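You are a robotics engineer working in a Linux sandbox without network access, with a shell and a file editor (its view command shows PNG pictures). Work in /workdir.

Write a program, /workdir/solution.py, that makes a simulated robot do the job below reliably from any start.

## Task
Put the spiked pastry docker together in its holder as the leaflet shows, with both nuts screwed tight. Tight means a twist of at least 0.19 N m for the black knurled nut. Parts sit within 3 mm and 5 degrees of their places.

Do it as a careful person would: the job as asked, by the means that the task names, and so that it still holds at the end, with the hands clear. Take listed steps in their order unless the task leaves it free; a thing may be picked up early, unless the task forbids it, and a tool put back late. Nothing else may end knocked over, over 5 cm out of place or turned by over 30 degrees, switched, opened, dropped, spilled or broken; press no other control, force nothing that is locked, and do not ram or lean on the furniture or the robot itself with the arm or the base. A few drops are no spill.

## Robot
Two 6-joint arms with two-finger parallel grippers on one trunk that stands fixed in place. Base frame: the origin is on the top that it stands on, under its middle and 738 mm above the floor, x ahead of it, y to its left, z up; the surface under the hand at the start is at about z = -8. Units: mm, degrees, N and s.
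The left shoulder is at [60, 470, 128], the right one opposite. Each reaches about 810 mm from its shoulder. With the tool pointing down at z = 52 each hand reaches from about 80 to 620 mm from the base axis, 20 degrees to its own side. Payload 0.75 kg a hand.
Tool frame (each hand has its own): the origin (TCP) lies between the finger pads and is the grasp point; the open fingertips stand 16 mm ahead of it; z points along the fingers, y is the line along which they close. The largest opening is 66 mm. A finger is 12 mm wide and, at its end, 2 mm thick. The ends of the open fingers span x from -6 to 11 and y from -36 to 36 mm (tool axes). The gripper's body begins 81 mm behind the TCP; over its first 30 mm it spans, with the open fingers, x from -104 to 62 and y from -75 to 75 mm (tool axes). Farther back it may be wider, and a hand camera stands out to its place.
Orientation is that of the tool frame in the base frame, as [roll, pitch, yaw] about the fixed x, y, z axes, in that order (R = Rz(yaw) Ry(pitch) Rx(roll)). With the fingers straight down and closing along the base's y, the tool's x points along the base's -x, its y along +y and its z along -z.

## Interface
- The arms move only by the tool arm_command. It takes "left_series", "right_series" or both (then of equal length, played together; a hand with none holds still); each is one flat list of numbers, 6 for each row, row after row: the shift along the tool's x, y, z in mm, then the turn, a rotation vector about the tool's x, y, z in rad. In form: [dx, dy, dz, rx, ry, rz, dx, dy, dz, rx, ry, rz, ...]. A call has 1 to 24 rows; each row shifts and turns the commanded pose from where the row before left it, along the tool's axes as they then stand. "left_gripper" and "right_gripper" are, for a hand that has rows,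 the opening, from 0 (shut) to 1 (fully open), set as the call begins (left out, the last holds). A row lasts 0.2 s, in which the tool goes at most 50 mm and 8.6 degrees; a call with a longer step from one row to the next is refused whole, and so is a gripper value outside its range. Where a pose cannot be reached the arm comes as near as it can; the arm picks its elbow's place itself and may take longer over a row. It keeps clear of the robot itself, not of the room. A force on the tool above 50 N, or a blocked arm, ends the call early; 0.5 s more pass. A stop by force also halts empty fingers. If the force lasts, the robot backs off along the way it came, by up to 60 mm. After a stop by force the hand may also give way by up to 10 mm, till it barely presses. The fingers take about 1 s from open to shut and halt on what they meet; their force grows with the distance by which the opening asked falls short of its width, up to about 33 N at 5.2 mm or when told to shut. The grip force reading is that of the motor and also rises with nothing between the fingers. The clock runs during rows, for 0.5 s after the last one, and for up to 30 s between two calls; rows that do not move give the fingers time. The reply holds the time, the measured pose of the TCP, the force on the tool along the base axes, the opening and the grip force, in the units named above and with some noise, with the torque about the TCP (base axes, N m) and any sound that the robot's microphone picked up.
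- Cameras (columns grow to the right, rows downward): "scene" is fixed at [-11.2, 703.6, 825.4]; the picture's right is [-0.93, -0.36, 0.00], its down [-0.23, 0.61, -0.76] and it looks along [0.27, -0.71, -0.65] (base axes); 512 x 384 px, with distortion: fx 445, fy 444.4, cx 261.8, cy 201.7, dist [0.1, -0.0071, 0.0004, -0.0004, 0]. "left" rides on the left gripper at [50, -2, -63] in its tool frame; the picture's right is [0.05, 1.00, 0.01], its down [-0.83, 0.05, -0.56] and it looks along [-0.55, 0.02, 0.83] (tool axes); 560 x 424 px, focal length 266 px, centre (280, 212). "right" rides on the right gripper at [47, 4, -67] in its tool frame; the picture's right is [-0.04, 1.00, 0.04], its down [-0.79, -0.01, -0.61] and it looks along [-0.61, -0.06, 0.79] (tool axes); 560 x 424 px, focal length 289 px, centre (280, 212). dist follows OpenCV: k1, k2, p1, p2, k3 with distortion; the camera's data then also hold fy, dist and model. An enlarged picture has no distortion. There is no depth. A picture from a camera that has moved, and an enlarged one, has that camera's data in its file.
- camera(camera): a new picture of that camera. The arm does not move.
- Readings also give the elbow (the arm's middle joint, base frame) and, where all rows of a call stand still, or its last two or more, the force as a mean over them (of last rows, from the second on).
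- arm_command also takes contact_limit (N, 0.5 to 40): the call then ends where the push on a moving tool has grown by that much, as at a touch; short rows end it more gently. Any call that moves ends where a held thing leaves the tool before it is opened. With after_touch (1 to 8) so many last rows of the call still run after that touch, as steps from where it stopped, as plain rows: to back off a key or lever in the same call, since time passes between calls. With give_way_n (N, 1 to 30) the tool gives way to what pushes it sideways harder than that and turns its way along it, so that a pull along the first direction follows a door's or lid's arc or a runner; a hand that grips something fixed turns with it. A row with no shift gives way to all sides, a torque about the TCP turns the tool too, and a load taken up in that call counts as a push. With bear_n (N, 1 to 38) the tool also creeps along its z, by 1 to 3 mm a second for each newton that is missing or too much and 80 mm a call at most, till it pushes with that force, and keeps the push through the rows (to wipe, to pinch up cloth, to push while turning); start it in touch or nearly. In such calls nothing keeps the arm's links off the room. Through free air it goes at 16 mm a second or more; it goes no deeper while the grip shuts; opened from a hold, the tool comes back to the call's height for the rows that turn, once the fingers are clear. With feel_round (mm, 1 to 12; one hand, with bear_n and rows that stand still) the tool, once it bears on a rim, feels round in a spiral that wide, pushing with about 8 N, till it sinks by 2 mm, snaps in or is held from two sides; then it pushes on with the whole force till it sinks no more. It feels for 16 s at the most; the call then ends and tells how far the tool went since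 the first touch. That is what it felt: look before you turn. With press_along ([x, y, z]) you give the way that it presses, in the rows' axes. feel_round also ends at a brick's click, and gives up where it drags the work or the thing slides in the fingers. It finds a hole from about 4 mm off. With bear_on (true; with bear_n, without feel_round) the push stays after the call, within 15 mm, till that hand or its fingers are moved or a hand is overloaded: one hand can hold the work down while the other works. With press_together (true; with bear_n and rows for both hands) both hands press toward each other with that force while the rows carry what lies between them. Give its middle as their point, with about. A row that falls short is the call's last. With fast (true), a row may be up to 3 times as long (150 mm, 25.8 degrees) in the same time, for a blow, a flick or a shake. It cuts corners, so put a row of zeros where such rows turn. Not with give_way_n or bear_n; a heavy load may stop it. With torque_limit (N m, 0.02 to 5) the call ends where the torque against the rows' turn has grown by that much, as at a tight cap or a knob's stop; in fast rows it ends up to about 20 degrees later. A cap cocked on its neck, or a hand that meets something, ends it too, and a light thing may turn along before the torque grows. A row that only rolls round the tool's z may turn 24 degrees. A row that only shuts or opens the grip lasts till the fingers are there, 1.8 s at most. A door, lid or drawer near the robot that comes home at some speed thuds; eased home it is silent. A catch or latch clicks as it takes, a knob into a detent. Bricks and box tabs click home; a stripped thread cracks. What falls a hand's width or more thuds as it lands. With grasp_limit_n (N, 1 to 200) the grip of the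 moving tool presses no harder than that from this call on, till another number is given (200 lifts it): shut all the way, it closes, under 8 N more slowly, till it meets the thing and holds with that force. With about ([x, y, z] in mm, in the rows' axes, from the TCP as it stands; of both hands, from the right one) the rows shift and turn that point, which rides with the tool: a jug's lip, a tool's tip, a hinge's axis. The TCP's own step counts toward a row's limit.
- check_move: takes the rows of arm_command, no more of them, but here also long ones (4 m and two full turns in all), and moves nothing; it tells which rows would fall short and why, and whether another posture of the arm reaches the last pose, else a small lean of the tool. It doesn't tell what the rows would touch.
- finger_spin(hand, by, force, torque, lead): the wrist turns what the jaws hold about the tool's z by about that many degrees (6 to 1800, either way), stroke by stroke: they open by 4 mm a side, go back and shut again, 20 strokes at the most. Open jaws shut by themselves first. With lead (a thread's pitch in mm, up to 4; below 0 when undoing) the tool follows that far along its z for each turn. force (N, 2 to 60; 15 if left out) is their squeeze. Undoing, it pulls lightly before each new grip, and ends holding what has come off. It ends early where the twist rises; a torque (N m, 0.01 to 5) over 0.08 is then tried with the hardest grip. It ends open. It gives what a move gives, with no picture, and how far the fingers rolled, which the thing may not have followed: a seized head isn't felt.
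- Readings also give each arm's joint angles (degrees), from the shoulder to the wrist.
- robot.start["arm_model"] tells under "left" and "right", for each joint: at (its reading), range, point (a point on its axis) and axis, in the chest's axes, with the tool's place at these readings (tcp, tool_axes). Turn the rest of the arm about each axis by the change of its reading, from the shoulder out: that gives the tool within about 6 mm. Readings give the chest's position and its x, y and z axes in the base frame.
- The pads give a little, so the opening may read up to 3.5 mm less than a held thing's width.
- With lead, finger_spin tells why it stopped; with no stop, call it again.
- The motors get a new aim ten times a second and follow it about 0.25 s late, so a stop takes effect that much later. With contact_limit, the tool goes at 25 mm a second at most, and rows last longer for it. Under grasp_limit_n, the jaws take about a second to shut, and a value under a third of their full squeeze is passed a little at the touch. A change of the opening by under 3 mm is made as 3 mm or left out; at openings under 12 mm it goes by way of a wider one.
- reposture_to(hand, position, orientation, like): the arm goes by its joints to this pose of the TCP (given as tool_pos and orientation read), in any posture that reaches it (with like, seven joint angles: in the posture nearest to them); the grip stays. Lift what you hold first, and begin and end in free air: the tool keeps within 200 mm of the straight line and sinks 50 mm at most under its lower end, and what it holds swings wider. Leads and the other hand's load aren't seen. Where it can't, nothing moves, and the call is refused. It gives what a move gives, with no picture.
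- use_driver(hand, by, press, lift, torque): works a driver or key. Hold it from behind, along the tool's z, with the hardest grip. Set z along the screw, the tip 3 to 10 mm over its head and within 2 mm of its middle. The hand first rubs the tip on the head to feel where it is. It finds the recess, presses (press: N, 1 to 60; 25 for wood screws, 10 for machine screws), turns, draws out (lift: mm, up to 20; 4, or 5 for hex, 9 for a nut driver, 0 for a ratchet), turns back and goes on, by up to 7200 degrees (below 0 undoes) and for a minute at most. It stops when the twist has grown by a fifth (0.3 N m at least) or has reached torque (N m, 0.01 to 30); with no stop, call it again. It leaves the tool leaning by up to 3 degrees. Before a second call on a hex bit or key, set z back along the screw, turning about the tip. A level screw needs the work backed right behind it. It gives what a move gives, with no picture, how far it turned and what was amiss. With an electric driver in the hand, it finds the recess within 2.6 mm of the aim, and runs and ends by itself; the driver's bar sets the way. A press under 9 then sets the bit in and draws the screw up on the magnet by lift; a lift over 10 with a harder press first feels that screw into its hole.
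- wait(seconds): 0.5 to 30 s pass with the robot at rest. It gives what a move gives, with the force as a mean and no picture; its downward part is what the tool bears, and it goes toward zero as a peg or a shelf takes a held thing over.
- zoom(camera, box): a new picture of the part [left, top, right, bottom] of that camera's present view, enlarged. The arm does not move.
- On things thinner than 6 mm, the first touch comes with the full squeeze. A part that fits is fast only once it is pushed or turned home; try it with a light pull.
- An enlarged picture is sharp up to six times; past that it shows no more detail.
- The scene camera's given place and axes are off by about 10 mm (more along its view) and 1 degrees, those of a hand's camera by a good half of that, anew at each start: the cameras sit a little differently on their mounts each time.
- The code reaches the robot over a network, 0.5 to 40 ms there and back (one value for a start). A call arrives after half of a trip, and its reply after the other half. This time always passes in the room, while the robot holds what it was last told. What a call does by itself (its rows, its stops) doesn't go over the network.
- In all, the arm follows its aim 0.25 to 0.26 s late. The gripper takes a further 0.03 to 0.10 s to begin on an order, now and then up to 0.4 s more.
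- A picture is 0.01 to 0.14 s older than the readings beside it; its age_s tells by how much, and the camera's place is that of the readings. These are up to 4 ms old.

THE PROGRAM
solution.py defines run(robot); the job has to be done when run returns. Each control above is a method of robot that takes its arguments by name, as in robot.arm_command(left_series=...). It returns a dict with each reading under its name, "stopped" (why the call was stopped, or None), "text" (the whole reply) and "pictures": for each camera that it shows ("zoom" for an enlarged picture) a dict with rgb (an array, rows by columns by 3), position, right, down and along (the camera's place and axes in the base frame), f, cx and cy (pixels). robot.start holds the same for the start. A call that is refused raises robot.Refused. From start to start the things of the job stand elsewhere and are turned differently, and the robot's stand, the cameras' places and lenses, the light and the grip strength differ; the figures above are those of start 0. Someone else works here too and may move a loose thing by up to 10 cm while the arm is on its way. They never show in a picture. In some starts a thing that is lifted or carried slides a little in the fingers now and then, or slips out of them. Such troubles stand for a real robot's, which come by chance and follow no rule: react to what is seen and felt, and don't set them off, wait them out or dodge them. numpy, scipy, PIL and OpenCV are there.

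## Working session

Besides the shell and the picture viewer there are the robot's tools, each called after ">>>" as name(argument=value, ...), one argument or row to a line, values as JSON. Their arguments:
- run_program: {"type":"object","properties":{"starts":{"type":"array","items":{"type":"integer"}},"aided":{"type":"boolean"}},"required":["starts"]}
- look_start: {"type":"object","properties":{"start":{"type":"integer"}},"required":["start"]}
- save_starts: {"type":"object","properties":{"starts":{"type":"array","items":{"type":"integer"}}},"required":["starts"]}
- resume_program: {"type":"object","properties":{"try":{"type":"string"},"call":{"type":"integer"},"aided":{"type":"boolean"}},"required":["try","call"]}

Start 0 reads:
time: 0.0
left_tool_pos: [395.4, 471.3, 270.1]
left_orientation: [-179.9, -1.3, -180.0]
left_force: [-0.4, 0.7, 0.2]
left_torque: [0.02, 0.0, 0.03]
left_finger_gap: 66.0
left_grasp_force: 0.1
left_joint angles: [-0.3, -3.2, 0.0, 85.8, 0.1, 98.7, -0.3]
left_elbow: [103.1, 469.9, 431.0]
right_tool_pos: [308.3, -400.6, 276.9]
right_orientation: [-179.6, -0.9, -180.0]
right_force: [0.2, -0.2, -0.4]
right_torque: [0.0, 0.02, 0.02]
right_finger_gap: 66.0
right_grasp_force: 0.0
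right_joint angles: [15.7, -17.8, 0.0, 99.3, -0.1, 99.6, 15.6]
right_elbow: [26.0, -479.9, 432.0]
chest position: [0.1, 0.2, 128.3]
chest axes: [[1.0, 0.0, 0.0], [0.0, 1.0, 0.0], [0.0, 0.0, 1.0]]
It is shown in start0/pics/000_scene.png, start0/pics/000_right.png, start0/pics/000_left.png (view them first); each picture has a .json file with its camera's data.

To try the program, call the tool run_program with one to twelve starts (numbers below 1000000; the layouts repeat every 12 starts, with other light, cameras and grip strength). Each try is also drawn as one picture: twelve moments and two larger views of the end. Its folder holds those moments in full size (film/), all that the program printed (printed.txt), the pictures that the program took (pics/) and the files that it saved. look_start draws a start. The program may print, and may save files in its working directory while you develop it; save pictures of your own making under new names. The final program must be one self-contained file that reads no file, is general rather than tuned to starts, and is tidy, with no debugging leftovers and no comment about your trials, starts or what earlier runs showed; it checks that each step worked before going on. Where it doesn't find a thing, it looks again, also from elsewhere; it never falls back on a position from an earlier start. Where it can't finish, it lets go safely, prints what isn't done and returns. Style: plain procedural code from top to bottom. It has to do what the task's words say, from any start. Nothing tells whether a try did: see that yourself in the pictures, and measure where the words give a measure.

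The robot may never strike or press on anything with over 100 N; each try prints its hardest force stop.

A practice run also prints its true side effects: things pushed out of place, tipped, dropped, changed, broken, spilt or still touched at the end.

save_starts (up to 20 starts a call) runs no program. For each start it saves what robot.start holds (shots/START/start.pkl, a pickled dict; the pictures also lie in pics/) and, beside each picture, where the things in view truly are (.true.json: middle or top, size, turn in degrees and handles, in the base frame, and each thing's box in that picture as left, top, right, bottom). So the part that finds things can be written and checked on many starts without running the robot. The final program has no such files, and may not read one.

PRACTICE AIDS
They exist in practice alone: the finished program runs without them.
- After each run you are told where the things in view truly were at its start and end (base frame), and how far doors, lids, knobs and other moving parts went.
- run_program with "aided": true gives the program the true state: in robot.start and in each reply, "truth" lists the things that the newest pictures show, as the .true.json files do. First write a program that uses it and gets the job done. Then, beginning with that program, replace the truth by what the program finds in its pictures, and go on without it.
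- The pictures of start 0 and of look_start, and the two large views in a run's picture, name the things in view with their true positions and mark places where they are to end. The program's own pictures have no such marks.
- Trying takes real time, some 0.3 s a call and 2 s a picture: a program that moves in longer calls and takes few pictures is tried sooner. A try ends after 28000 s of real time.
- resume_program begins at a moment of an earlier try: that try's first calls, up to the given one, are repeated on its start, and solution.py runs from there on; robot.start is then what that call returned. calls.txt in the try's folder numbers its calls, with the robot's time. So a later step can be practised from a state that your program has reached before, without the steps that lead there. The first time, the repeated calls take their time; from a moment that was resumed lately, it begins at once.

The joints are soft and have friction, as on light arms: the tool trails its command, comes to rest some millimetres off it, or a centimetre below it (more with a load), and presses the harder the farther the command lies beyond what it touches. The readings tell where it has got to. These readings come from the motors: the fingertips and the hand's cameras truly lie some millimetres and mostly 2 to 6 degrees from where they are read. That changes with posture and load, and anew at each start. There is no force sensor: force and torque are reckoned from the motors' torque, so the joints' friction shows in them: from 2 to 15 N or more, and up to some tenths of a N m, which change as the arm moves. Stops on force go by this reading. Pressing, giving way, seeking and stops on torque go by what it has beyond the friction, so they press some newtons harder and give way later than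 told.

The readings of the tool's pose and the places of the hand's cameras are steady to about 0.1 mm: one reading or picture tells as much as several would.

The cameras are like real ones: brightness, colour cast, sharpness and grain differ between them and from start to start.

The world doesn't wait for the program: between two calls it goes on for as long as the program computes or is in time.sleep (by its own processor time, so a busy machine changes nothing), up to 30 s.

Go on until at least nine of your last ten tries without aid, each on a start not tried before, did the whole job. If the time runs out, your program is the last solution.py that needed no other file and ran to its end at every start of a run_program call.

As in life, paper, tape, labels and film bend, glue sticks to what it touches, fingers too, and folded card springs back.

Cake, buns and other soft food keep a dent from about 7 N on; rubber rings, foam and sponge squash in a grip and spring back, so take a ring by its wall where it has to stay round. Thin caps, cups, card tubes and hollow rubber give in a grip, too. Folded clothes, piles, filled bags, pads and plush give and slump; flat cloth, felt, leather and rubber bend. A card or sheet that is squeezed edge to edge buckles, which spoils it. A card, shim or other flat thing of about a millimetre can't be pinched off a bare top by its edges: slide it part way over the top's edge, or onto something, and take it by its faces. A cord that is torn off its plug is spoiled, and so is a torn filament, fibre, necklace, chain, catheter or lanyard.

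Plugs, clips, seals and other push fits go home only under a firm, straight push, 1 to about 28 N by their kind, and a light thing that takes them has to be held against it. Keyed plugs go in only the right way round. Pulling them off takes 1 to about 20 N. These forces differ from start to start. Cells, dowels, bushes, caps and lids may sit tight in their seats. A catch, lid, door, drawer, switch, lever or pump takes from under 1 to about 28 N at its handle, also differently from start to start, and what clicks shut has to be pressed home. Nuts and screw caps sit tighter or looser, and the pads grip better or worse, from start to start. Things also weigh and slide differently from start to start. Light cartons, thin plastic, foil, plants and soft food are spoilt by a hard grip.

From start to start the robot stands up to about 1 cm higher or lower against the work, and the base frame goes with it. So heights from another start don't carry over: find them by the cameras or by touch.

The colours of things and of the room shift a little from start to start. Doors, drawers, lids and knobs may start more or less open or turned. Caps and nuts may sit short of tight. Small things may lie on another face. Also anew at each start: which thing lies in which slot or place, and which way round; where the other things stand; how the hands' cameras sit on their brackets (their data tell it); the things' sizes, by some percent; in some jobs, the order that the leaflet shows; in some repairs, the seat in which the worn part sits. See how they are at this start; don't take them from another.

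```bash
cd /workdir; ls -laR . | head -50; cat start0/pics/*.json; nproc; free -g; python3 -c "import cv2, scipy, numpy; print(cv2.__version__, scipy.__version__, numpy.__version__)"
```

```text
.:
total 16
drwxr-xr-x  4 agent agent 4096 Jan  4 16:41 .
drwxr-xr-x 22 root  root  4096 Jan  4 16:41 ..
drwxr-xr-x  2 agent agent 4096 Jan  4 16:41 pics
drwxr-xr-x  3 agent agent 4096 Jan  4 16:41 start0

./pics:
total 8
drwxr-xr-x 2 agent agent 4096 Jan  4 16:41 .
drwxr-xr-x 4 agent agent 4096 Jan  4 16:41 ..

./start0:
total 12
drwxr-xr-x 3 agent agent 4096 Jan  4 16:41 .
drwxr-xr-x 4 agent agent 4096 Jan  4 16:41 ..
drwxr-xr-x 2 agent agent 4096 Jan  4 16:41 pics

./start0/pics:
total 1000
drwxr-xr-x 2 agent agent   4096 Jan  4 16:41 .
drwxr-xr-x 3 agent agent   4096 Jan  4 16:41 ..
-rw-r--r-- 1 agent agent    194 Jan  1  1970 000_left.json
-rw-r--r-- 1 agent agent 332013 Jan  1  1970 000_left.png
-rw-r--r-- 1 agent agent    197 Jan  1  1970 000_right.json
-rw-r--r-- 1 agent agent 348211 Jan  1  1970 000_right.png
-rw-r--r-- 1 agent agent    272 Jan  1  1970 000_scene.json
-rw-r--r-- 1 agent agent 314084 Jan  1  1970 000_scene.png
{"position": [347.0, 469.8, 333.8], "right": [-0.0539, 0.9985, -0.011], "down": [0.8426, 0.0514, 0.536], "along": [0.5358, 0.0196, -0.8442], "f": 265.7, "cx": 280.0, "cy": 212.0, "age_s": 0.054}{"position": [262.6, -395.7, 344.3], "right": [0.0379, 0.9981, -0.0479], "down": [0.8031, -0.0019, 0.5958], "along": [0.5946, -0.061, -0.8016], "f": 288.6, "cx": 280.0, "cy": 212.0, "age_s": 0.051}{"position": [-11.2, 703.6, 825.4], "right": [-0.9347, -0.3553, 0.0], "down": [-0.2318, 0.6098, -0.7579], "along": [0.2693, -0.7084, -0.6524], "f": 445.0, "cx": 261.8, "cy": 201.7, "fy": 444.4, "dist": [0.1, -0.0071, 0.0004, -0.0004, 0], "model": "radial", "age_s":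 0.023}2
               total        used        free      shared  buff/cache   available
Mem:               3           0           3           0           0           3
Swap:              0           0           0
4.12.0 1.16.1 2.3.5
```

View /workdir/start0/pics/000_scene.png

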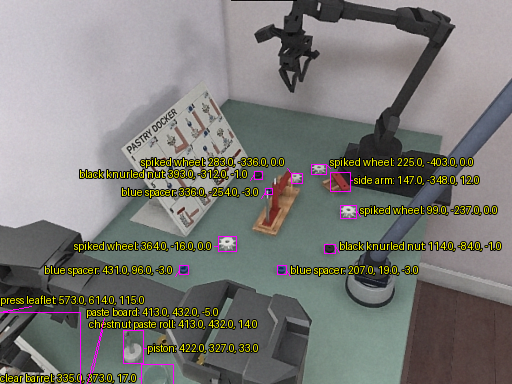

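View /workdir/start0/pics/000_right.png

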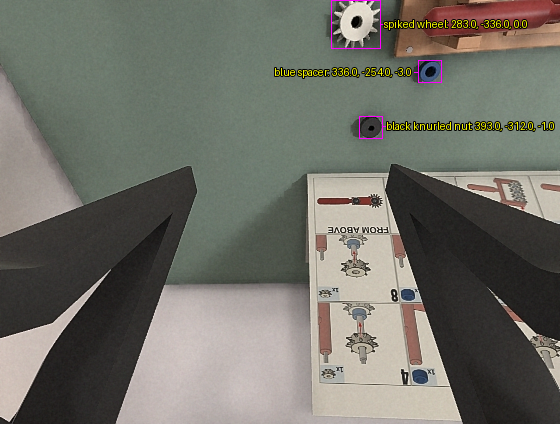

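View /workdir/start0/pics/000_left.png

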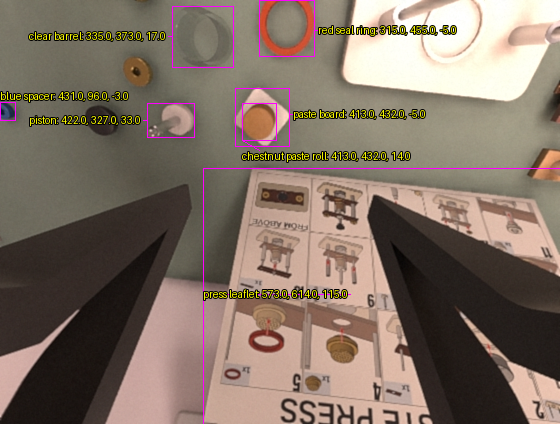

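>>> save_starts(
  starts=[0,1,2,3,4,5,6,7,8,9,10,11,12,13,14,15,16,17,18,19],
)

```text
shots/0: start.pkl, pics/000_scene.true.json, pics/000_right.true.json, pics/000_left.true.json
shots/1: start.pkl, pics/000_scene.true.json, pics/000_right.true.json, pics/000_left.true.json
shots/2: start.pkl, pics/000_scene.true.json, pics/000_right.true.json, pics/000_left.true.json
shots/3: start.pkl, pics/000_scene.true.json, pics/000_right.true.json, pics/000_left.true.json
shots/4: start.pkl, pics/000_scene.true.json, pics/000_right.true.json, pics/000_left.true.json
shots/5: start.pkl, pics/000_scene.true.json, pics/000_right.true.json, pics/000_left.true.json
shots/6: start.pkl, pics/000_scene.true.json, pics/000_right.true.json, pics/000_left.true.json
shots/7: start.pkl, pics/000_scene.true.json, pics/000_right.true.json, pics/000_left.true.json
shots/8: start.pkl, pics/000_scene.true.json, pics/000_right.true.json, pics/000_left.true.json
shots/9: start.pkl, pics/000_scene.true.json, pics/000_right.true.json, pics/000_left.true.json
shots/10: start.pkl, pics/000_scene.true.json, pics/000_right.true.json, pics/000_left.true.json
shots/11: start.pkl, pics/000_scene.true.json, pics/000_right.true.json, pics/000_left.true.json
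shots/12: start.pkl, pics/000_scene.true.json, pics/000_right.true.json, pics/000_left.true.json
shots/13: start.pkl, pics/000_scene.true.json, pics/000_right.true.json, pics/000_left.true.json
shots/14: start.pkl, pics/000_scene.true.json, pics/000_right.true.json, pics/000_left.true.json
shots/15: start.pkl, pics/000_scene.true.json, pics/000_right.true.json, pics/000_left.true.json
shots/16: start.pkl, pics/000_scene.true.json, pics/000_right.true.json, pics/000_left.true.json
shots/17: start.pkl, pics/000_scene.true.json, pics/000_right.true.json, pics/000_left.true.json
shots/18: start.pkl, pics/000_scene.true.json, pics/000_right.true.json, pics/000_left.true.json
shots/19: start.pkl, pics/000_scene.true.json, pics/000_right.true.json, pics/000_left.true.json
```

>>> look_start(
  start=1,
)

```text
time: 0.0
left_tool_pos: [315.9, 159.0, 290.0]
left_orientation: [179.0, -0.8, 179.7]
left_force: [0.2, 0.4, -0.2]
left_torque: [0.03, -0.01, 0.02]
left_finger_gap: 65.9
left_grasp_force: 0.1
left_joint angles: [50.5, 11.4, 0.0, 63.2, 0.1, 106.7, 50.2]
left_elbow: [134.9, 378.9, 410.0]
right_tool_pos: [326.5, -133.8, 276.0]
right_orientation: [-179.1, -0.9, -179.5]
right_force: [0.0, -0.1, 0.4]
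right_torque: [0.0, -0.03, 0.02]
right_finger_gap: 65.9
right_grasp_force: 0.2
right_joint angles: [51.6, 16.8, 0.0, 58.2, 0.1, 106.3, 51.0]
right_elbow: [149.0, -357.2, 397.9]
chest position: [-0.1, -0.1, 128.0]
chest axes: [[1.0, 0.0, 0.0], [0.0, 1.0, 0.0], [0.0, 0.0, 1.0]]
pictures: runs/002_start1/pics/000_scene.png, runs/002_start1/pics/000_right.png, runs/002_start1/pics/000_left.png
```

```bash
cd /workdir; cat shots/0/pics/000_scene.true.json; echo; ls shots/0/pics; python3 -c "
import pickle
d=pickle.load(open('shots/0/start.pkl','rb'))
for k,v in d.items():
    if k!='pictures': print(k,':',v)
for k,v in d['pictures'].items():
    print(k,{a:(b if a!='rgb' else b.shape) for a,b in v.items()})
"
```

```text
{"time_s": 0.0, "things": [{"name": "spiked wheel", "centre": [225.0, -403.0, 0.0], "size": [47.0, 47.0, 15.0], "yaw": 76.0, "tilt": 0, "foot_top_z": [-8.0, 7.0], "box": [311, 164, 326, 174]}, {"name": "blue spacer", "centre": [336.0, -254.0, -3.0], "size": [21.0, 21.0, 9.0], "yaw": -163.0, "tilt": 0, "foot_top_z": [-8.0, 2.0], "box": [265, 188, 272, 194]}, {"name": "spiked wheel", "centre": [99.0, -237.0, 0.0], "size": [47.0, 47.0, 15.0], "yaw": 112.0, "tilt": 0, "foot_top_z": [-8.0, 7.0], "box": [340, 205, 356, 218]}, {"name": "blue spacer", "centre": [207.0, 19.0, -3.0], "size": [21.0, 21.0, 9.0], "yaw": 54.0, "tilt": 0, "foot_top_z": [-8.0, 2.0], "box": [277, 265, 286, 274]}, {"name": "spiked wheel", "centre": [364.0, -16.0, 0.0], "size": [47.0, 47.0, 15.0], "yaw": 102.0, "tilt": 0, "foot_top_z": [-8.0, 7.0], "box": [218, 236, 236, 251]}, {"name": "blue spacer", "centre": [431.0, 96.0, -3.0], "size": [21.0, 21.0, 9.0], "yaw": 160.0, "tilt": 0, "foot_top_z": [-8.0, 2.0], "box": [179, 265, 188, 274]}, {"name": "spiked wheel", "centre": [283.0, -336.0, 0.0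], "size": [47.0, 47.0, 15.0], "yaw": -93.0, "tilt": 0, "foot_top_z": [-8.0, 7.0], "box": [291, 173, 302, 183]}, {"name": "side arm", "centre": [147.0, -348.0, 12.0], "size": [81.0, 24.0, 7.0], "yaw": 127.0, "tilt": 0, "foot_top_z": [8.0, 15.0], "box": [330, 172, 350, 191]}, {"name": "black knurled nut", "centre": [393.0, -312.0, -1.0], "size": [24.0, 24.0, 13.0], "yaw": -46.0, "tilt": 0, "foot_top_z": [-8.0, 6.0], "box": [254, 171, 262, 179]}, {"name": "black knurled nut", "centre": [114.0, -84.0, -1.0], "size": [24.0, 24.0, 13.0], "yaw": -104.0, "tilt": 0, "foot_top_z": [-8.0, 6.0], "box": [324, 244, 335, 253]}, {"name": "chestnut paste roll", "centre": [413.0, 432.0, 14.0], "size": [36.0, 36.0, 34.0], "yaw": -34.0, "tilt": 0, "foot_top_z": [-3.0, 31.0], "box": [89, 386, 115, 406]}, {"name": "clear barrel", "centre": [335.0, 373.0, 17.0], "size": [49.0, 49.0, 50.0], "yaw": -63.0, "tilt": 0, "foot_top_z": [-8.0, 42.0], "box": [141, 364, 173, 403]}, {"name": "paste board", "centre": [413.0, 432.0, -5.0], "size": [53.0, 53.0, 4.0], "yaw": -34.0, "tilt": 0, "foot_top_z": [-8.0, -3.0], "box": [86, 387, 123, 406]}, {"name": "red seal ring", "centre": [315.0, 455.0, -5.0], "corners": [[342.0, 451.0, -7.0], [326.0, 481.0, -2.0], [289.0, 464.0, -7.0], [308.0, 429.0, -2.0]], "top_z": -2.0}, {"name": "piston", "centre": [422.0, 327.0, 33.0], "size": [37.0, 37.0, 81.0], "yaw": -104.0, "tilt": 0, "foot_top_z": [-8.0, 73.0], "box": [123, 330, 143, 363]}, {"name": "press leaflet", "centre": [573.0, 614.0, 115.0], "size": [388.0, 178.0, 245.0], "yaw": -92.0, "tilt": 0, "foot_top_z": [-8.0, 238.0], "box": [-17, 312, 80, 410]}]}
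000_left.json
000_left.png
000_left.true.json
000_right.json
000_right.png
000_right.true.json
000_scene.json
000_scene.png
000_scene.true.json
stopped : None
text : time: 0.0
left_tool_pos: [395.4, 471.3, 270.1]
left_orientation: [-179.9, -1.3, -180.0]
left_force: [-0.4, 0.7, 0.2]
left_torque: [0.02, 0.0, 0.03]
left_finger_gap: 66.0
left_grasp_force: 0.1
left_joint angles: [-0.3, -3.2, 0.0, 85.8, 0.1, 98.7, -0.3]
left_elbow: [103.1, 469.9, 431.0]
right_tool_pos: [308.3, -400.6, 276.9]
right_orientation: [-179.6, -0.9, -180.0]
right_force: [0.2, -0.2, -0.4]
right_torque: [0.0, 0.02, 0.02]
right_finger_gap: 66.0
right_grasp_force: 0.0
right_joint angles: [15.7, -17.8, 0.0, 99.3, -0.1, 99.6, 15.6]
right_elbow: [26.0, -479.9, 432.0]
chest position: [0.1, 0.2, 128.3]
chest axes: [[1.0, 0.0, 0.0], [0.0, 1.0, 0.0], [0.0, 0.0, 1.0]]
time : 0.0
left_tool_pos : [395.4, 471.3, 270.1]
left_orientation : [-179.9, -1.3, -180.0]
left_force : [-0.4, 0.7, 0.2]
left_torque : [0.02, 0.0, 0.03]
left_finger_gap : 66.0
left_grasp_force : 0.1
left_joint angles : [-0.3, -3.2, 0.0, 85.8, 0.1, 98.7, -0.3]
left_elbow : [103.1, 469.9, 431.0]
right_tool_pos : [308.3, -400.6, 276.9]
right_orientation : [-179.6, -0.9, -180.0]
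right_force : [0.2, -0.2, -0.4]
right_torque : [0.0, 0.02, 0.02]
right_finger_gap : 66.0
right_grasp_force : 0.0
right_joint angles : [15.7, -17.8, 0.0, 99.3, -0.1, 99.6, 15.6]
right_elbow : [26.0, -479.9, 432.0]
chest position : [0.1, 0.2, 128.3]
chest axes : [[1.0, 0.0, 0.0], [0.0, 1.0, 0.0], [0.0, 0.0, 1.0]]
arm_model : {'left': {'at': [-0.27, -3.24, 0.0, 85.84, 0.05, 98.72, -0.34], 'range': [[-175.0, 175.0], [-104.0, 70.0], [0.0, 0.0], [2.0, 178.0], [-175.0, 175.0], [-105.0, 126.0], [-175.0, 175.0]], 'point': [[60.0, 470.0, -48.0], [60.0, 470.0, 0.0], [60.0, 470.0, 0.0], [102.5, 470.2, 302.9], [300.8, 471.1, 328.7], [400.0, 471.6, 341.6], [397.6, 471.5, 236.9]], 'axis': [[0.0, 0.0, -1.0], [-0.0047, 1.0, 0.0], [0.0, 0.0, 0.0], [-0.0047, 1.0, 0.0], [-0.9917, -0.0047, -0.1288], [-0.0046, 1.0, -0.0009], [0.023, 0.001, 0.9997]], 'slides': [False, False, False, False, False, False, False], 'tcp': [395.5, 471.4, 141.9], 'tool_axes': [[-0.9998, 0.0007, 0.0222], [0.0006, 1.0, -0.001], [-0.0222, -0.001, -0.9998]]}, 'right': {'at': [15.71, -17.85, 0.0, 99.26, -0.12, 99.62, 15.63], 'range': [[-175.0, 175.0], [-104.0, 70.0], [0.0, 0.0], [2.0, 178.0], [-175.0, 175.0], [-105.0, 126.0], [-175.0, 175.0]], 'point': [[60.0, -470.0, -48.0], [60.0, -470.0, 0.0], [60.0, -470.0, 0.0], [26.0, -479.5, 303.8], [216.4, -426.0, 333.7], [311.6, -399.2, 348.6], [309.9, -400.0, 243.9]], 'axis': [[0.0, 0.0, 1.0], [-0.2707, 0.9627, 0.0], [0.0, 0.0, 0.0], [-0.2707, 0.9627, 0.0], [0.9519, 0.2677, 0.1493], [-0.2704, 0.9627, -0.0021], [-0.0167, -0.0069, -0.9998]], 'slides': [False, False, False, False, False, False, False], 'tcp': [308.3, -400.6, 148.9], 'tool_axes': [[-0.9999, -0.0002, 0.0159], [-0.0003, 1.0, -0.0069], [-0.0159, -0.0069, -0.9998]]}}
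scene {'position': array([-11.2, 703.6, 825.4]), 'right': array([-0.9347, -0.3553,  0.    ]), 'down': array([-0.2318,  0.6098, -0.7579]), 'along': array([ 0.2693, -0.7084, -0.6524]), 'f': 445.0, 'cx': 261.8, 'cy': 201.7, 'fy': 444.4, 'dist': array([ 0.1   , -0.0071,  0.0004, -0.0004,  0.    ]), 'model': 'radial', 'age_s': 0.023, 'rgb': (384, 512, 3)}
right {'position': array([ 262.6, -395.7,  344.3]), 'right': array([ 0.0379,  0.9981, -0.0479]), 'down': array([ 0.8031, -0.0019,  0.5958]), 'along': array([ 0.5946, -0.061 , -0.8016]), 'f': 288.6, 'cx': 280.0, 'cy': 212.0, 'age_s': 0.051, 'rgb': (424, 560, 3)}
left {'position': array([347. , 469.8, 333.8]), 'right': array([-0.0539,  0.9985, -0.011 ]), 'down': array([0.8426, 0.0514, 0.536 ]), 'along': array([ 0.5358,  0.0196, -0.8442]), 'f': 265.7, 'cx': 280.0, 'cy': 212.0, 'age_s': 0.054, 'rgb': (424, 560, 3)}
```

View /workdir/runs/002_start1/pics/000_scene.png

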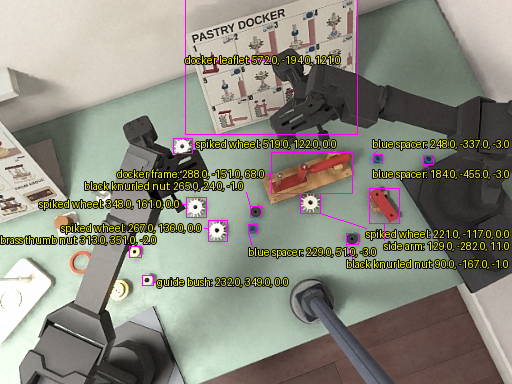

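View /workdir/runs/002_start1/pics/000_right.png

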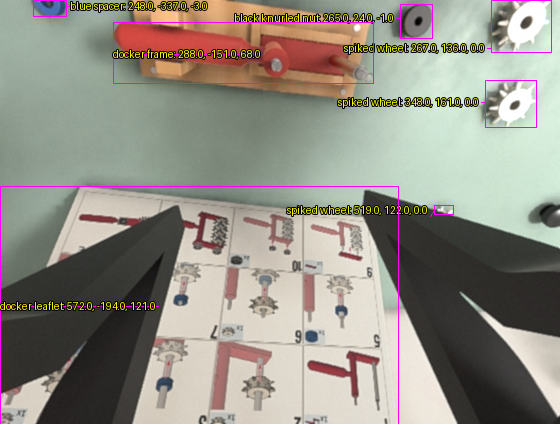

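View /workdir/runs/002_start1/pics/000_left.png

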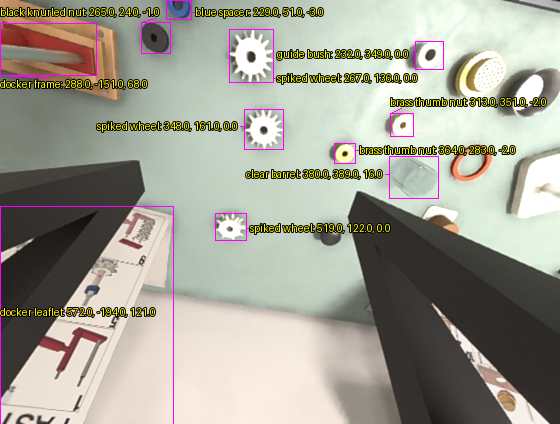

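```bash
cd /workdir; mkdir -p dev; cat > dev/mont.py <<'E'
import pickle, numpy as np, cv2, json
from PIL import Image
for part in range(2):
    ims=[]
    for s in range(part*6,part*6+6):
        d=pickle.load(open(f'shots/{s}/start.pkl','rb'))
        im=d['pictures']['scene']['rgb'].copy()
        im=cv2.resize(im,(640,480),interpolation=cv2.INTER_CUBIC)
        cv2.putText(im,str(s),(5,25),0,1,(255,255,0),2)
        ims.append(im)
    Image.fromarray(np.vstack([np.hstack(ims[:3]),np.hstack(ims[3:])])).save(f'dev/m{part}.png')
for s in range(20):
    d=pickle.load(open(f'shots/{s}/start.pkl','rb'))
    p=d['pictures']['scene']
    print(s,'cam',p['position'],p['f'],p['rgb'].shape,'L',d['left_tool_pos'],'R',d['right_tool_pos'], d['pictures']['right']['f'], d['pictures']['left']['f'], d['pictures']['right']['rgb'].shape)
    T={}
    for c in ['scene','left','right']:
        for t in json.load(open(f'shots/{s}/pics/000_{c}.true.json'))['things']:
            T[(t['name'],tuple(t['centre']))]=t
    for k in sorted(T):
        t=T[k]
        if any(w in k[0] for w in ['wheel','spacer','side arm','knurled','docker','holder']) and s<14:
            print('    ',k, t.get('size'), t.get('yaw'), t.get('tilt'), t.get('foot_top_z'), {a:b for a,b in t.items() if a not in ['name','centre','size','yaw','tilt','foot_top_z','box']})
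E
python3 dev/mont.py
```

```text
0 cam [-11.2 703.6 825.4] 445.0 (384, 512, 3) L [395.4, 471.3, 270.1] R [308.3, -400.6, 276.9] 288.6 265.7 (424, 560, 3)
     ('black knurled nut', (114.0, -84.0, -1.0)) [24.0, 24.0, 13.0] -104.0 0 [-8.0, 6.0] {}
     ('black knurled nut', (393.0, -312.0, -1.0)) [24.0, 24.0, 13.0] -46.0 0 [-8.0, 6.0] {}
     ('blue spacer', (207.0, 19.0, -3.0)) [21.0, 21.0, 9.0] 54.0 0 [-8.0, 2.0] {}
     ('blue spacer', (336.0, -254.0, -3.0)) [21.0, 21.0, 9.0] -163.0 0 [-8.0, 2.0] {}
     ('blue spacer', (431.0, 96.0, -3.0)) [21.0, 21.0, 9.0] 160.0 0 [-8.0, 2.0] {}
     ('side arm', (147.0, -348.0, 12.0)) [81.0, 24.0, 7.0] 127.0 0 [8.0, 15.0] {}
     ('spiked wheel', (99.0, -237.0, 0.0)) [47.0, 47.0, 15.0] 112.0 0 [-8.0, 7.0] {}
     ('spiked wheel', (225.0, -403.0, 0.0)) [47.0, 47.0, 15.0] 76.0 0 [-8.0, 7.0] {}
     ('spiked wheel', (283.0, -336.0, 0.0)) [47.0, 47.0, 15.0] -93.0 0 [-8.0, 7.0] {}
     ('spiked wheel', (364.0, -16.0, 0.0)) [47.0, 47.0, 15.0] 102.0 0 [-8.0, 7.0] {}
1 cam [  89.5   86.6 1017.5] 395.7 (384, 512, 3) L [315.9, 159.0, 290.0] R [326.5, -133.8, 276.0] 289.0 233.8 (424, 560, 3)
     ('black knurled nut', (90.0, -167.0, -1.0)) [28.0, 28.0, 15.0] 178.0 0 [-9.0, 6.0] {}
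     ('black knurled nut', (265.0, 24.0, -1.0)) [28.0, 28.0, 15.0] -139.0 0 [-9.0, 6.0] {}
     ('blue spacer', (184.0, -455.0, -3.0)) [23.0, 23.0, 11.0] -46.0 0 [-9.0, 2.0] {}
     ('blue spacer', (229.0, 51.0, -3.0)) [23.0, 23.0, 11.0] 77.0 0 [-9.0, 2.0] {}
     ('blue spacer', (248.0, -337.0, -3.0)) [23.0, 23.0, 11.0] 173.0 0 [-9.0, 2.0] {}
     ('docker frame', (288.0, -151.0, 68.0)) [211.0, 28.0, 133.0] -97.0 0 [2.0, 135.0] {}
     ('docker leaflet', (572.0, -194.0, 121.0)) [409.0, 187.0, 258.0] -99.0 0 [-9.0, 250.0] {}
     ('side arm', (129.0, -282.0, 11.0)) [92.0, 28.0, 9.0] -176.0 0 [6.0, 15.0] {}
     ('spiked wheel', (221.0, -117.0, 0.0)) [53.0, 53.0, 17.0] -29.0 0 [-9.0, 8.0] {}
     ('spiked wheel', (267.0, 136.0, 0.0)) [53.0, 53.0, 17.0] -66.0 0 [-9.0, 8.0] {}
     ('spiked wheel', (348.0, 161.0, 0.0)) [53.0, 53.0, 17.0] -149.0 0 [-9.0, 8.0] {}
     ('spiked wheel', (519.0, 122.0, 0.0)) [53.0, 53.0, 17.0] 174.0 0 [-9.0, 8.0] {}
2 cam [-209.   532.1  921. ] 508.0 (384, 512, 3) L [299.5, 469.3, 319.6] R [325.1, -364.9, 326.2] 293.0 264.0 (424, 560, 3)
     ('black knurled nut', (180.0, -131.0, 5.0)) [26.0, 26.0, 14.0] 125.0 0 [-2.0, 12.0] {}
     ('black knurled nut', (187.0, -30.0, 5.0)) [26.0, 26.0, 14.0] 48.0 0 [-2.0, 12.0] {}
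     ('blue spacer', (145.0, -304.0, 3.0)) [22.0, 22.0, 10.0] 147.0 0 [-2.0, 8.0] {}
     ('blue spacer', (190.0, -201.0, 3.0)) [22.0, 22.0, 10.0] -172.0 0 [-2.0, 8.0] {}
     ('blue spacer', (314.0, -565.0, 3.0)) [22.0, 22.0, 10.0] -79.0 0 [-2.0, 8.0] {}
     ('docker frame', (295.0, -264.0, 70.0)) [196.0, 26.0, 124.0] -94.0 0 [7.0, 132.0] {}
     ('docker leaflet', (531.0, -310.0, 122.0)) [392.0, 180.0, 248.0] -97.0 0 [-2.0, 246.0] {}
     ('side arm', (267.0, -505.0, 16.0)) [85.0, 26.0, 8.0] -66.0 0 [12.0, 20.0] {}
     ('spiked wheel', (182.0, -392.0, 6.0)) [50.0, 50.0, 16.0] -170.0 0 [-2.0, 14.0] {}
     ('spiked wheel', (312.0, 77.0, 6.0)) [50.0, 50.0, 16.0] -80.0 0 [-2.0, 14.0] {}
     ('spiked wheel', (363.0, -65.0, 6.0)) [50.0, 50.0, 16.0] 164.0 0 [-2.0, 14.0] {}
     ('spiked wheel', (381.0, -183.0, 6.0)) [50.0, 50.0, 16.0] -52.0 0 [-2.0, 14.0] {}
3 cam [-142.4 -257.7 1329.2] 523.4 (384, 512, 3) L [267.9, 110.0, 285.4] R [314.1, -162.2, 255.5] 264.2 250.9 (424, 560, 3)
     ('black knurled nut', (194.0, -76.0, 6.0)) [25.0, 25.0, 13.0] 70.0 0 [0.0, 13.0] {}
     ('black knurled nut', (333.0, -450.0, 6.0)) [25.0, 25.0, 13.0] -15.0 0 [0.0, 13.0] {}
     ('blue spacer', (208.0, -204.0, 4.0)) [21.0, 21.0, 10.0] 39.0 0 [0.0, 9.0] {}
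     ('blue spacer', (269.0, 38.0, 4.0)) [21.0, 21.0, 10.0] 14.0 0 [0.0, 9.0] {}
     ('blue spacer', (377.0, -166.0, 4.0)) [21.0, 21.0, 10.0] -47.0 0 [0.0, 9.0] {}
     ('docker frame', (328.0, -176.0, 69.0)) [191.0, 25.0, 120.0] -88.0 0 [9.0, 130.0] {}
     ('docker leaflet', (587.0, -228.0, 129.0)) [409.0, 188.0, 258.0] -100.0 0 [0.0, 258.0] {}
     ('side arm', (187.0, -292.0, 19.0)) [83.0, 25.0, 8.0] 171.0 0 [15.0, 23.0] {}
     ('spiked wheel', (242.0, 126.0, 7.0)) [48.0, 48.0, 15.0] -13.0 0 [0.0, 15.0] {}
     ('spiked wheel', (286.0, -27.0, 7.0)) [48.0, 48.0, 15.0] 33.0 0 [0.0, 15.0] {}
     ('spiked wheel', (388.0, 115.0, 7.0)) [48.0, 48.0, 15.0] 119.0 0 [0.0, 15.0] {}
     ('spiked wheel', (396.0, -35.0, 7.0)) [48.0, 48.0, 15.0] 167.0 0 [0.0, 15.0] {}
4 cam [-244.6  391.2  643.3] 474.1 (384, 512, 3) L [345.5, 73.3, 248.0] R [329.8, -256.7, 250.3] 256.7 290.8 (424, 560, 3)
     ('black knurled nut', (108.0, 85.0, 0.0)) [25.0, 25.0, 14.0] 37.0 0 [-7.0, 7.0] {}
     ('black knurled nut', (404.0, -49.0, 0.0)) [25.0, 25.0, 14.0] 81.0 0 [-7.0, 7.0] {}
     ('blue spacer', (129.0, 39.0, -2.0)) [21.0, 21.0, 10.0] 115.0 0 [-7.0, 3.0] {}
     ('blue spacer', (163.0, -175.0, -2.0)) [21.0, 21.0, 10.0] -151.0 0 [-7.0, 3.0] {}
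     ('blue spacer', (527.0, -222.0, -2.0)) [21.0, 21.0, 10.0] -28.0 0 [-7.0, 3.0] {}
     ('docker frame', (310.0, -112.0, 63.0)) [192.0, 25.0, 121.0] -87.0 0 [3.0, 124.0] {}
     ('docker leaflet', (566.0, 11.0, 117.0)) [390.0, 179.0, 246.0] -88.0 0 [-7.0, 240.0] {}
     ('side arm', (192.0, -339.0, 12.0)) [83.0, 25.0, 8.0] 164.0 0 [8.0, 16.0] {}
     ('spiked wheel', (193.0, -245.0, 1.0)) [49.0, 49.0, 16.0] 66.0 0 [-7.0, 9.0] {}
     ('spiked wheel', (235.0, -49.0, 1.0)) [49.0, 49.0, 16.0] 72.0 0 [-7.0, 9.0] {}
     ('spiked wheel', (245.0, 44.0, 1.0)) [49.0, 49.0, 16.0] 34.0 0 [-7.0, 9.0] {}
     ('spiked wheel', (377.0, 129.0, 1.0)) [49.0, 49.0, 16.0] -108.0 0 [-7.0, 9.0] {}
5 cam [-199.5  542.8  940.4] 533.9 (384, 512, 3) L [300.0, 469.0, 323.7] R [307.4, -345.8, 335.1] 280.3 284.0 (424, 560, 3)
     ('black knurled nut', (165.0, -290.0, 3.0)) [24.0, 24.0, 13.0] 59.0 0 [-4.0, 9.0] {}
     ('black knurled nut', (368.0, -575.0, 3.0)) [24.0, 24.0, 13.0] 132.0 0 [-4.0, 9.0] {}
     ('blue spacer', (241.0, -185.0, 1.0)) [21.0, 21.0, 9.0] 77.0 0 [-4.0, 6.0] {}
     ('blue spacer', (325.0, 42.0, 1.0)) [21.0, 21.0, 9.0] 21.0 0 [-4.0, 6.0] {}
     ('blue spacer', (444.0, -265.0, 1.0)) [21.0, 21.0, 9.0] 15.0 0 [-4.0, 6.0] {}
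     ('docker frame', (333.0, -223.0, 64.0)) [186.0, 24.0, 117.0] -88.0 0 [5.0, 123.0] {}
     ('side arm', (238.0, -453.0, 16.0)) [81.0, 24.0, 7.0] -158.0 0 [12.0, 20.0] {}
     ('spiked wheel', (105.0, -25.0, 4.0)) [47.0, 47.0, 15.0] 102.0 0 [-4.0, 11.0] {}
     ('spiked wheel', (317.0, 191.0, 4.0)) [47.0, 47.0, 15.0] -37.0 0 [-4.0, 11.0] {}
     ('spiked wheel', (392.0, -388.0, 4.0)) [47.0, 47.0, 15.0] 74.0 0 [-4.0, 11.0] {}
     ('spiked wheel', (447.0, -46.0, 4.0)) [47.0, 47.0, 15.0] 5.0 0 [-4.0, 11.0] {}
6 cam [-219.3  444.2  917.4] 518.2 (384, 512, 3) L [396.2, 468.3, 286.4] R [306.1, -331.2, 294.1] 253.5 276.3 (424, 560, 3)
     ('black knurled nut', (343.0, -263.0, 2.0)) [26.0, 26.0, 14.0] 113.0 0 [-5.0, 8.0] {}
     ('black knurled nut', (378.0, -147.0, 2.0)) [26.0, 26.0, 14.0] 10.0 0 [-5.0, 8.0] {}
     ('blue spacer', (134.0, 24.0, 0.0)) [22.0, 22.0, 10.0] -147.0 0 [-5.0, 4.0] {}
     ('blue spacer', (334.0, 31.0, 0.0)) [22.0, 22.0, 10.0] 174.0 0 [-5.0, 4.0] {}
     ('blue spacer', (410.0, -50.0, 0.0)) [22.0, 22.0, 10.0] -122.0 0 [-5.0, 4.0] {}
     ('docker frame', (282.0, -149.0, 66.0)) [195.0, 26.0, 123.0] -95.0 0 [4.0, 128.0] {}
     ('side arm', (220.0, -399.0, 14.0)) [85.0, 26.0, 8.0] 25.0 0 [10.0, 18.0] {}
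     ('spiked wheel', (151.0, -157.0, 3.0)) [49.0, 49.0, 16.0] -12.0 0 [-5.0, 10.0] {}
     ('spiked wheel', (209.0, 166.0, 3.0)) [49.0, 49.0, 16.0] 17.0 0 [-5.0, 10.0] {}
     ('spiked wheel', (220.0, -309.0, 3.0)) [49.0, 49.0, 16.0] 18.0 0 [-5.0, 10.0] {}
     ('spiked wheel', (335.0, 122.0, 3.0)) [49.0, 49.0, 16.0] -54.0 0 [-5.0, 10.0] {}
7 cam [-382.9  422.1  631.7] 508.0 (384, 512, 3) L [339.4, 98.2, 250.2] R [282.7, -213.3, 304.5] 263.7 279.7 (424, 560, 3)
     ('black knurled nut', (298.0, -256.0, -1.0)) [27.0, 27.0, 15.0] -122.0 0 [-9.0, 6.0] {}
     ('black knurled nut', (391.0, -66.0, -1.0)) [27.0, 27.0, 15.0] 20.0 0 [-9.0, 6.0] {}
     ('blue spacer', (150.0, -191.0, -4.0)) [23.0, 23.0, 10.0] -113.0 0 [-9.0, 2.0] {}
     ('blue spacer', (201.0, -237.0, -4.0)) [23.0, 23.0, 10.0] 139.0 0 [-9.0, 2.0] {}
     ('blue spacer', (379.0, 186.0, -4.0)) [23.0, 23.0, 10.0] 44.0 0 [-9.0, 2.0] {}
     ('docker frame', (294.0, -64.0, 66.0)) [206.0, 27.0, 129.0] -92.0 0 [1.0, 131.0] {}
     ('docker leaflet', (563.0, -116.0, 120.0)) [406.0, 186.0, 257.0] -89.0 0 [-9.0, 248.0] {}
     ('side arm', (205.0, -139.0, 9.0)) [89.0, 27.0, 8.0] -110.0 0 [5.0, 13.0] {}
     ('spiked wheel', (122.0, -75.0, 0.0)) [52.0, 52.0, 17.0] 159.0 0 [-9.0, 8.0] {}
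     ('spiked wheel', (261.0, 249.0, 0.0)) [52.0, 52.0, 17.0] -5.0 0 [-9.0, 8.0] {}
     ('spiked wheel', (281.0, -417.0, 0.0)) [52.0, 52.0, 17.0] 85.0 0 [-9.0, 8.0] {}
     ('spiked wheel', (412.0, 50.0, 0.0)) [52.0, 52.0, 17.0] -112.0 0 [-9.0, 8.0] {}
8 cam [-524.7  566.  1123.2] 523.4 (384, 512, 3) L [299.9, 470.7, 323.7] R [294.8, -405.4, 331.0] 285.5 281.1 (424, 560, 3)
     ('black knurled nut', (161.0, -200.0, 4.0)) [28.0, 28.0, 15.0] -145.0 0 [-4.0, 11.0] {}
     ('black knurled nut', (189.0, -279.0, 4.0)) [28.0, 28.0, 15.0] 51.0 0 [-4.0, 11.0] {}
     ('blue spacer', (230.0, -372.0, 1.0)) [23.0, 23.0, 11.0] 103.0 0 [-4.0, 7.0] {}
     ('blue spacer', (391.0, -326.0, 1.0)) [23.0, 23.0, 11.0] 56.0 0 [-4.0, 7.0] {}
     ('blue spacer', (433.0, -356.0, 1.0)) [23.0, 23.0, 11.0] -50.0 0 [-4.0, 7.0] {}
     ('docker frame', (321.0, -314.0, 73.0)) [210.0, 28.0, 132.0] -86.0 0 [6.0, 139.0] {}
     ('side arm', (338.0, -565.0, 16.0)) [91.0, 28.0, 8.0] -26.0 0 [12.0, 20.0] {}
     ('spiked wheel', (256.0, -54.0, 5.0)) [53.0, 53.0, 17.0] -25.0 0 [-4.0, 13.0] {}
     ('spiked wheel', (349.0, -152.0, 5.0)) [53.0, 53.0, 17.0] 70.0 0 [-4.0, 13.0] {}
     ('spiked wheel', (374.0, 17.0, 5.0)) [53.0, 53.0, 17.0] 75.0 0 [-4.0, 13.0] {}
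     ('spiked wheel', (389.0, -443.0, 5.0)) [53.0, 53.0, 17.0] -103.0 0 [-4.0, 13.0] {}
9 cam [-79.7 631.4 811. ] 494.9 (384, 512, 3) L [395.2, 468.5, 249.4] R [332.1, -253.3, 256.9] 262.0 231.1 (424, 560, 3)
     ('black knurled nut', (192.0, -188.0, 3.0)) [27.0, 27.0, 15.0] -11.0 0 [-5.0, 10.0] {}
     ('black knurled nut', (269.0, -65.0, 3.0)) [27.0, 27.0, 15.0] 165.0 0 [-5.0, 10.0] {}
     ('blue spacer', (93.0, -218.0, 1.0)) [23.0, 23.0, 11.0] -7.0 0 [-5.0, 6.0] {}
     ('blue spacer', (291.0, -162.0, 1.0)) [23.0, 23.0, 11.0] 101.0 0 [-5.0, 6.0] {}
     ('blue spacer', (437.0, -192.0, 1.0)) [23.0, 23.0, 11.0] 81.0 0 [-5.0, 6.0] {}
     ('docker frame', (347.0, -203.0, 71.0)) [209.0, 27.0, 131.0] -84.0 0 [5.0, 137.0] {}
     ('side arm', (241.0, -418.0, 15.0)) [91.0, 27.0, 8.0] 60.0 0 [11.0, 19.0] {}
     ('spiked wheel', (295.0, -537.0, 4.0)) [53.0, 53.0, 17.0] -159.0 0 [-5.0, 12.0] {}
     ('spiked wheel', (421.0, 11.0, 4.0)) [53.0, 53.0, 17.0] -35.0 0 [-5.0, 12.0] {}
     ('spiked wheel', (434.0, -121.0, 4.0)) [53.0, 53.0, 17.0] -156.0 0 [-5.0, 12.0] {}
     ('spiked wheel', (476.0, 173.0, 4.0)) [53.0, 53.0, 17.0] 16.0 0 [-5.0, 12.0] {}
10 cam [-114.6  466.1  961.3] 533.9 (384, 512, 3) L [395.0, 470.4, 250.2] R [343.7, -237.8, 257.5] 284.5 251.1 (424, 560, 3)
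     ('black knurled nut', (158.0, -189.0, 4.0)) [28.0, 28.0, 15.0] 120.0 0 [-4.0, 11.0] {}
     ('black knurled nut', (215.0, -253.0, 4.0)) [28.0, 28.0, 15.0] 17.0 0 [-4.0, 11.0] {}
     ('blue spacer', (95.0, 12.0, 2.0)) [23.0, 23.0, 11.0] 45.0 0 [-4.0, 7.0] {}
     ('blue spacer', (140.0, -92.0, 2.0)) [23.0, 23.0, 11.0] -178.0 0 [-4.0, 7.0] {}
     ('blue spacer', (183.0, -24.0, 2.0)) [23.0, 23.0, 11.0] -116.0 0 [-4.0, 7.0] {}
     ('docker frame', (359.0, -154.0, 73.0)) [211.0, 28.0, 133.0] -83.0 0 [6.0, 140.0] {}
     ('side arm', (483.0, -385.0, 16.0)) [92.0, 28.0, 9.0] -127.0 0 [12.0, 20.0] {}
     ('spiked wheel', (235.0, 85.0, 5.0)) [53.0, 53.0, 17.0] 104.0 0 [-4.0, 13.0] {}
     ('spiked wheel', (269.0, -127.0, 5.0)) [53.0, 53.0, 17.0] -72.0 0 [-4.0, 13.0] {}
     ('spiked wheel', (340.0, 50.0, 5.0)) [53.0, 53.0, 17.0] -71.0 0 [-4.0, 13.0] {}
     ('spiked wheel', (434.0, -114.0, 5.0)) [53.0, 53.0, 17.0] -141.0 0 [-4.0, 13.0] {}
11 cam [-357.5  795.9 1106. ] 523.4 (384, 512, 3) L [299.8, 470.8, 324.0] R [266.2, -323.7, 346.8] 238.7 238.5 (424, 560, 3)
     ('black knurled nut', (175.0, -6.0, -2.0)) [28.0, 28.0, 15.0] 36.0 0 [-9.0, 6.0] {}
     ('black knurled nut', (382.0, -212.0, -2.0)) [28.0, 28.0, 15.0] -134.0 0 [-9.0, 6.0] {}
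     ('blue spacer', (85.0, -271.0, -4.0)) [23.0, 23.0, 11.0] 93.0 0 [-9.0, 2.0] {}
     ('blue spacer', (165.0, -328.0, -4.0)) [23.0, 23.0, 11.0] -122.0 0 [-9.0, 2.0] {}
     ('blue spacer', (177.0, 147.0, -4.0)) [23.0, 23.0, 11.0] 146.0 0 [-9.0, 2.0] {}
     ('docker frame', (305.0, -188.0, 68.0)) [211.0, 28.0, 133.0] -96.0 0 [1.0, 135.0] {}
     ('side arm', (341.0, -399.0, 11.0)) [92.0, 28.0, 9.0] -69.0 0 [6.0, 15.0] {}
     ('spiked wheel', (164.0, -186.0, -1.0)) [53.0, 53.0, 17.0] -5.0 0 [-9.0, 8.0] {}
     ('spiked wheel', (217.0, -306.0, -1.0)) [53.0, 53.0, 17.0] -10.0 0 [-9.0, 8.0] {}
     ('spiked wheel', (239.0, -132.0, -1.0)) [53.0, 53.0, 17.0] 161.0 0 [-9.0, 8.0] {}
     ('spiked wheel', (311.0, 97.0, -1.0)) [53.0, 53.0, 17.0] -146.0 0 [-9.0, 8.0] {}
12 cam [  1.7 658.9 842.9] 478.0 (384, 512, 3) L [299.2, 470.0, 313.9] R [288.9, -449.8, 319.4] 286.6 263.4 (424, 560, 3)
     ('black knurled nut', (114.0, -84.0, -1.0)) [24.0, 24.0, 13.0] -104.0 0 [-8.0, 6.0] {}
     ('black knurled nut', (393.0, -312.0, -1.0)) [24.0, 24.0, 13.0] -46.0 0 [-8.0, 6.0] {}
     ('blue spacer', (207.0, 19.0, -3.0)) [21.0, 21.0, 9.0] 54.0 0 [-8.0, 2.0] {}
     ('blue spacer', (336.0, -254.0, -3.0)) [21.0, 21.0, 9.0] -163.0 0 [-8.0, 2.0] {}
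     ('blue spacer', (431.0, 96.0, -3.0)) [21.0, 21.0, 9.0] 160.0 0 [-8.0, 2.0] {}
     ('side arm', (147.0, -348.0, 12.0)) [81.0, 24.0, 7.0] 127.0 0 [8.0, 15.0] {}
     ('spiked wheel', (99.0, -237.0, 0.0)) [47.0, 47.0, 15.0] 112.0 0 [-8.0, 7.0] {}
     ('spiked wheel', (225.0, -403.0, 0.0)) [47.0, 47.0, 15.0] 76.0 0 [-8.0, 7.0] {}
     ('spiked wheel', (283.0, -336.0, 0.0)) [47.0, 47.0, 15.0] -93.0 0 [-8.0, 7.0] {}
     ('spiked wheel', (364.0, -15.0, 0.0)) [47.0, 47.0, 15.0] 102.0 0 [-8.0, 7.0] {}
13 cam [-117.   365.6  802.2] 528.6 (384, 512, 3) L [308.5, 172.7, 252.7] R [269.5, -101.4, 280.2] 255.3 269.5 (424, 560, 3)
     ('black knurled nut', (90.0, -167.0, -1.0)) [28.0, 28.0, 15.0] 178.0 0 [-9.0, 6.0] {}
     ('black knurled nut', (265.0, 24.0, -1.0)) [28.0, 28.0, 15.0] -139.0 0 [-9.0, 6.0] {}
     ('blue spacer', (184.0, -454.0, -3.0)) [23.0, 23.0, 11.0] -46.0 0 [-9.0, 2.0] {}
     ('blue spacer', (229.0, 51.0, -3.0)) [23.0, 23.0, 11.0] 77.0 0 [-9.0, 2.0] {}
     ('blue spacer', (248.0, -337.0, -3.0)) [23.0, 23.0, 11.0] 173.0 0 [-9.0, 2.0] {}
     ('docker frame', (288.0, -151.0, 68.0)) [211.0, 28.0, 133.0] -97.0 0 [2.0, 135.0] {}
     ('side arm', (129.0, -282.0, 11.0)) [92.0, 28.0, 9.0] -176.0 0 [6.0, 15.0] {}
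     ('spiked wheel', (221.0, -117.0, 0.0)) [53.0, 53.0, 17.0] -29.0 0 [-9.0, 8.0] {}
     ('spiked wheel', (267.0, 136.0, 0.0)) [53.0, 53.0, 17.0] -66.0 0 [-9.0, 8.0] {}
     ('spiked wheel', (348.0, 161.0, 0.0)) [53.0, 53.0, 17.0] -149.0 0 [-9.0, 8.0] {}
     ('spiked wheel', (519.0, 122.0, 0.0)) [53.0, 53.0, 17.0] 174.0 0 [-9.0, 8.0] {}
14 cam [-13.3 655.9 903.2] 477.5 (384, 512, 3) L [394.9, 468.0, 248.8] R [285.0, -399.2, 256.6] 254.6 242.7 (424, 560, 3)
15 cam [-155.5 -366.6 1308. ] 523.4 (384, 512, 3) L [334.2, 115.3, 254.3] R [310.5, -169.2, 255.4] 287.4 251.6 (424, 560, 3)
16 cam [-137.4  353.9  768.3] 472.1 (384, 512, 3) L [342.7, 84.8, 248.1] R [341.6, -240.2, 249.6] 239.5 271.9 (424, 560, 3)
17 cam [-300.9  592.8  827.4] 438.9 (384, 512, 3) L [396.1, 468.8, 302.0] R [315.3, -275.0, 307.9] 272.3 247.5 (424, 560, 3)
18 cam [-78.8 598.3 892.9] 447.2 (384, 512, 3) L [396.0, 468.3, 267.0] R [400.2, -437.0, 274.4] 230.9 289.3 (424, 560, 3)
19 cam [-362.9  836.6 1416.2] 518.2 (384, 512, 3) L [285.9, 35.8, 250.0] R [296.8, -191.9, 251.1] 261.2 276.1 (424, 560, 3)
```

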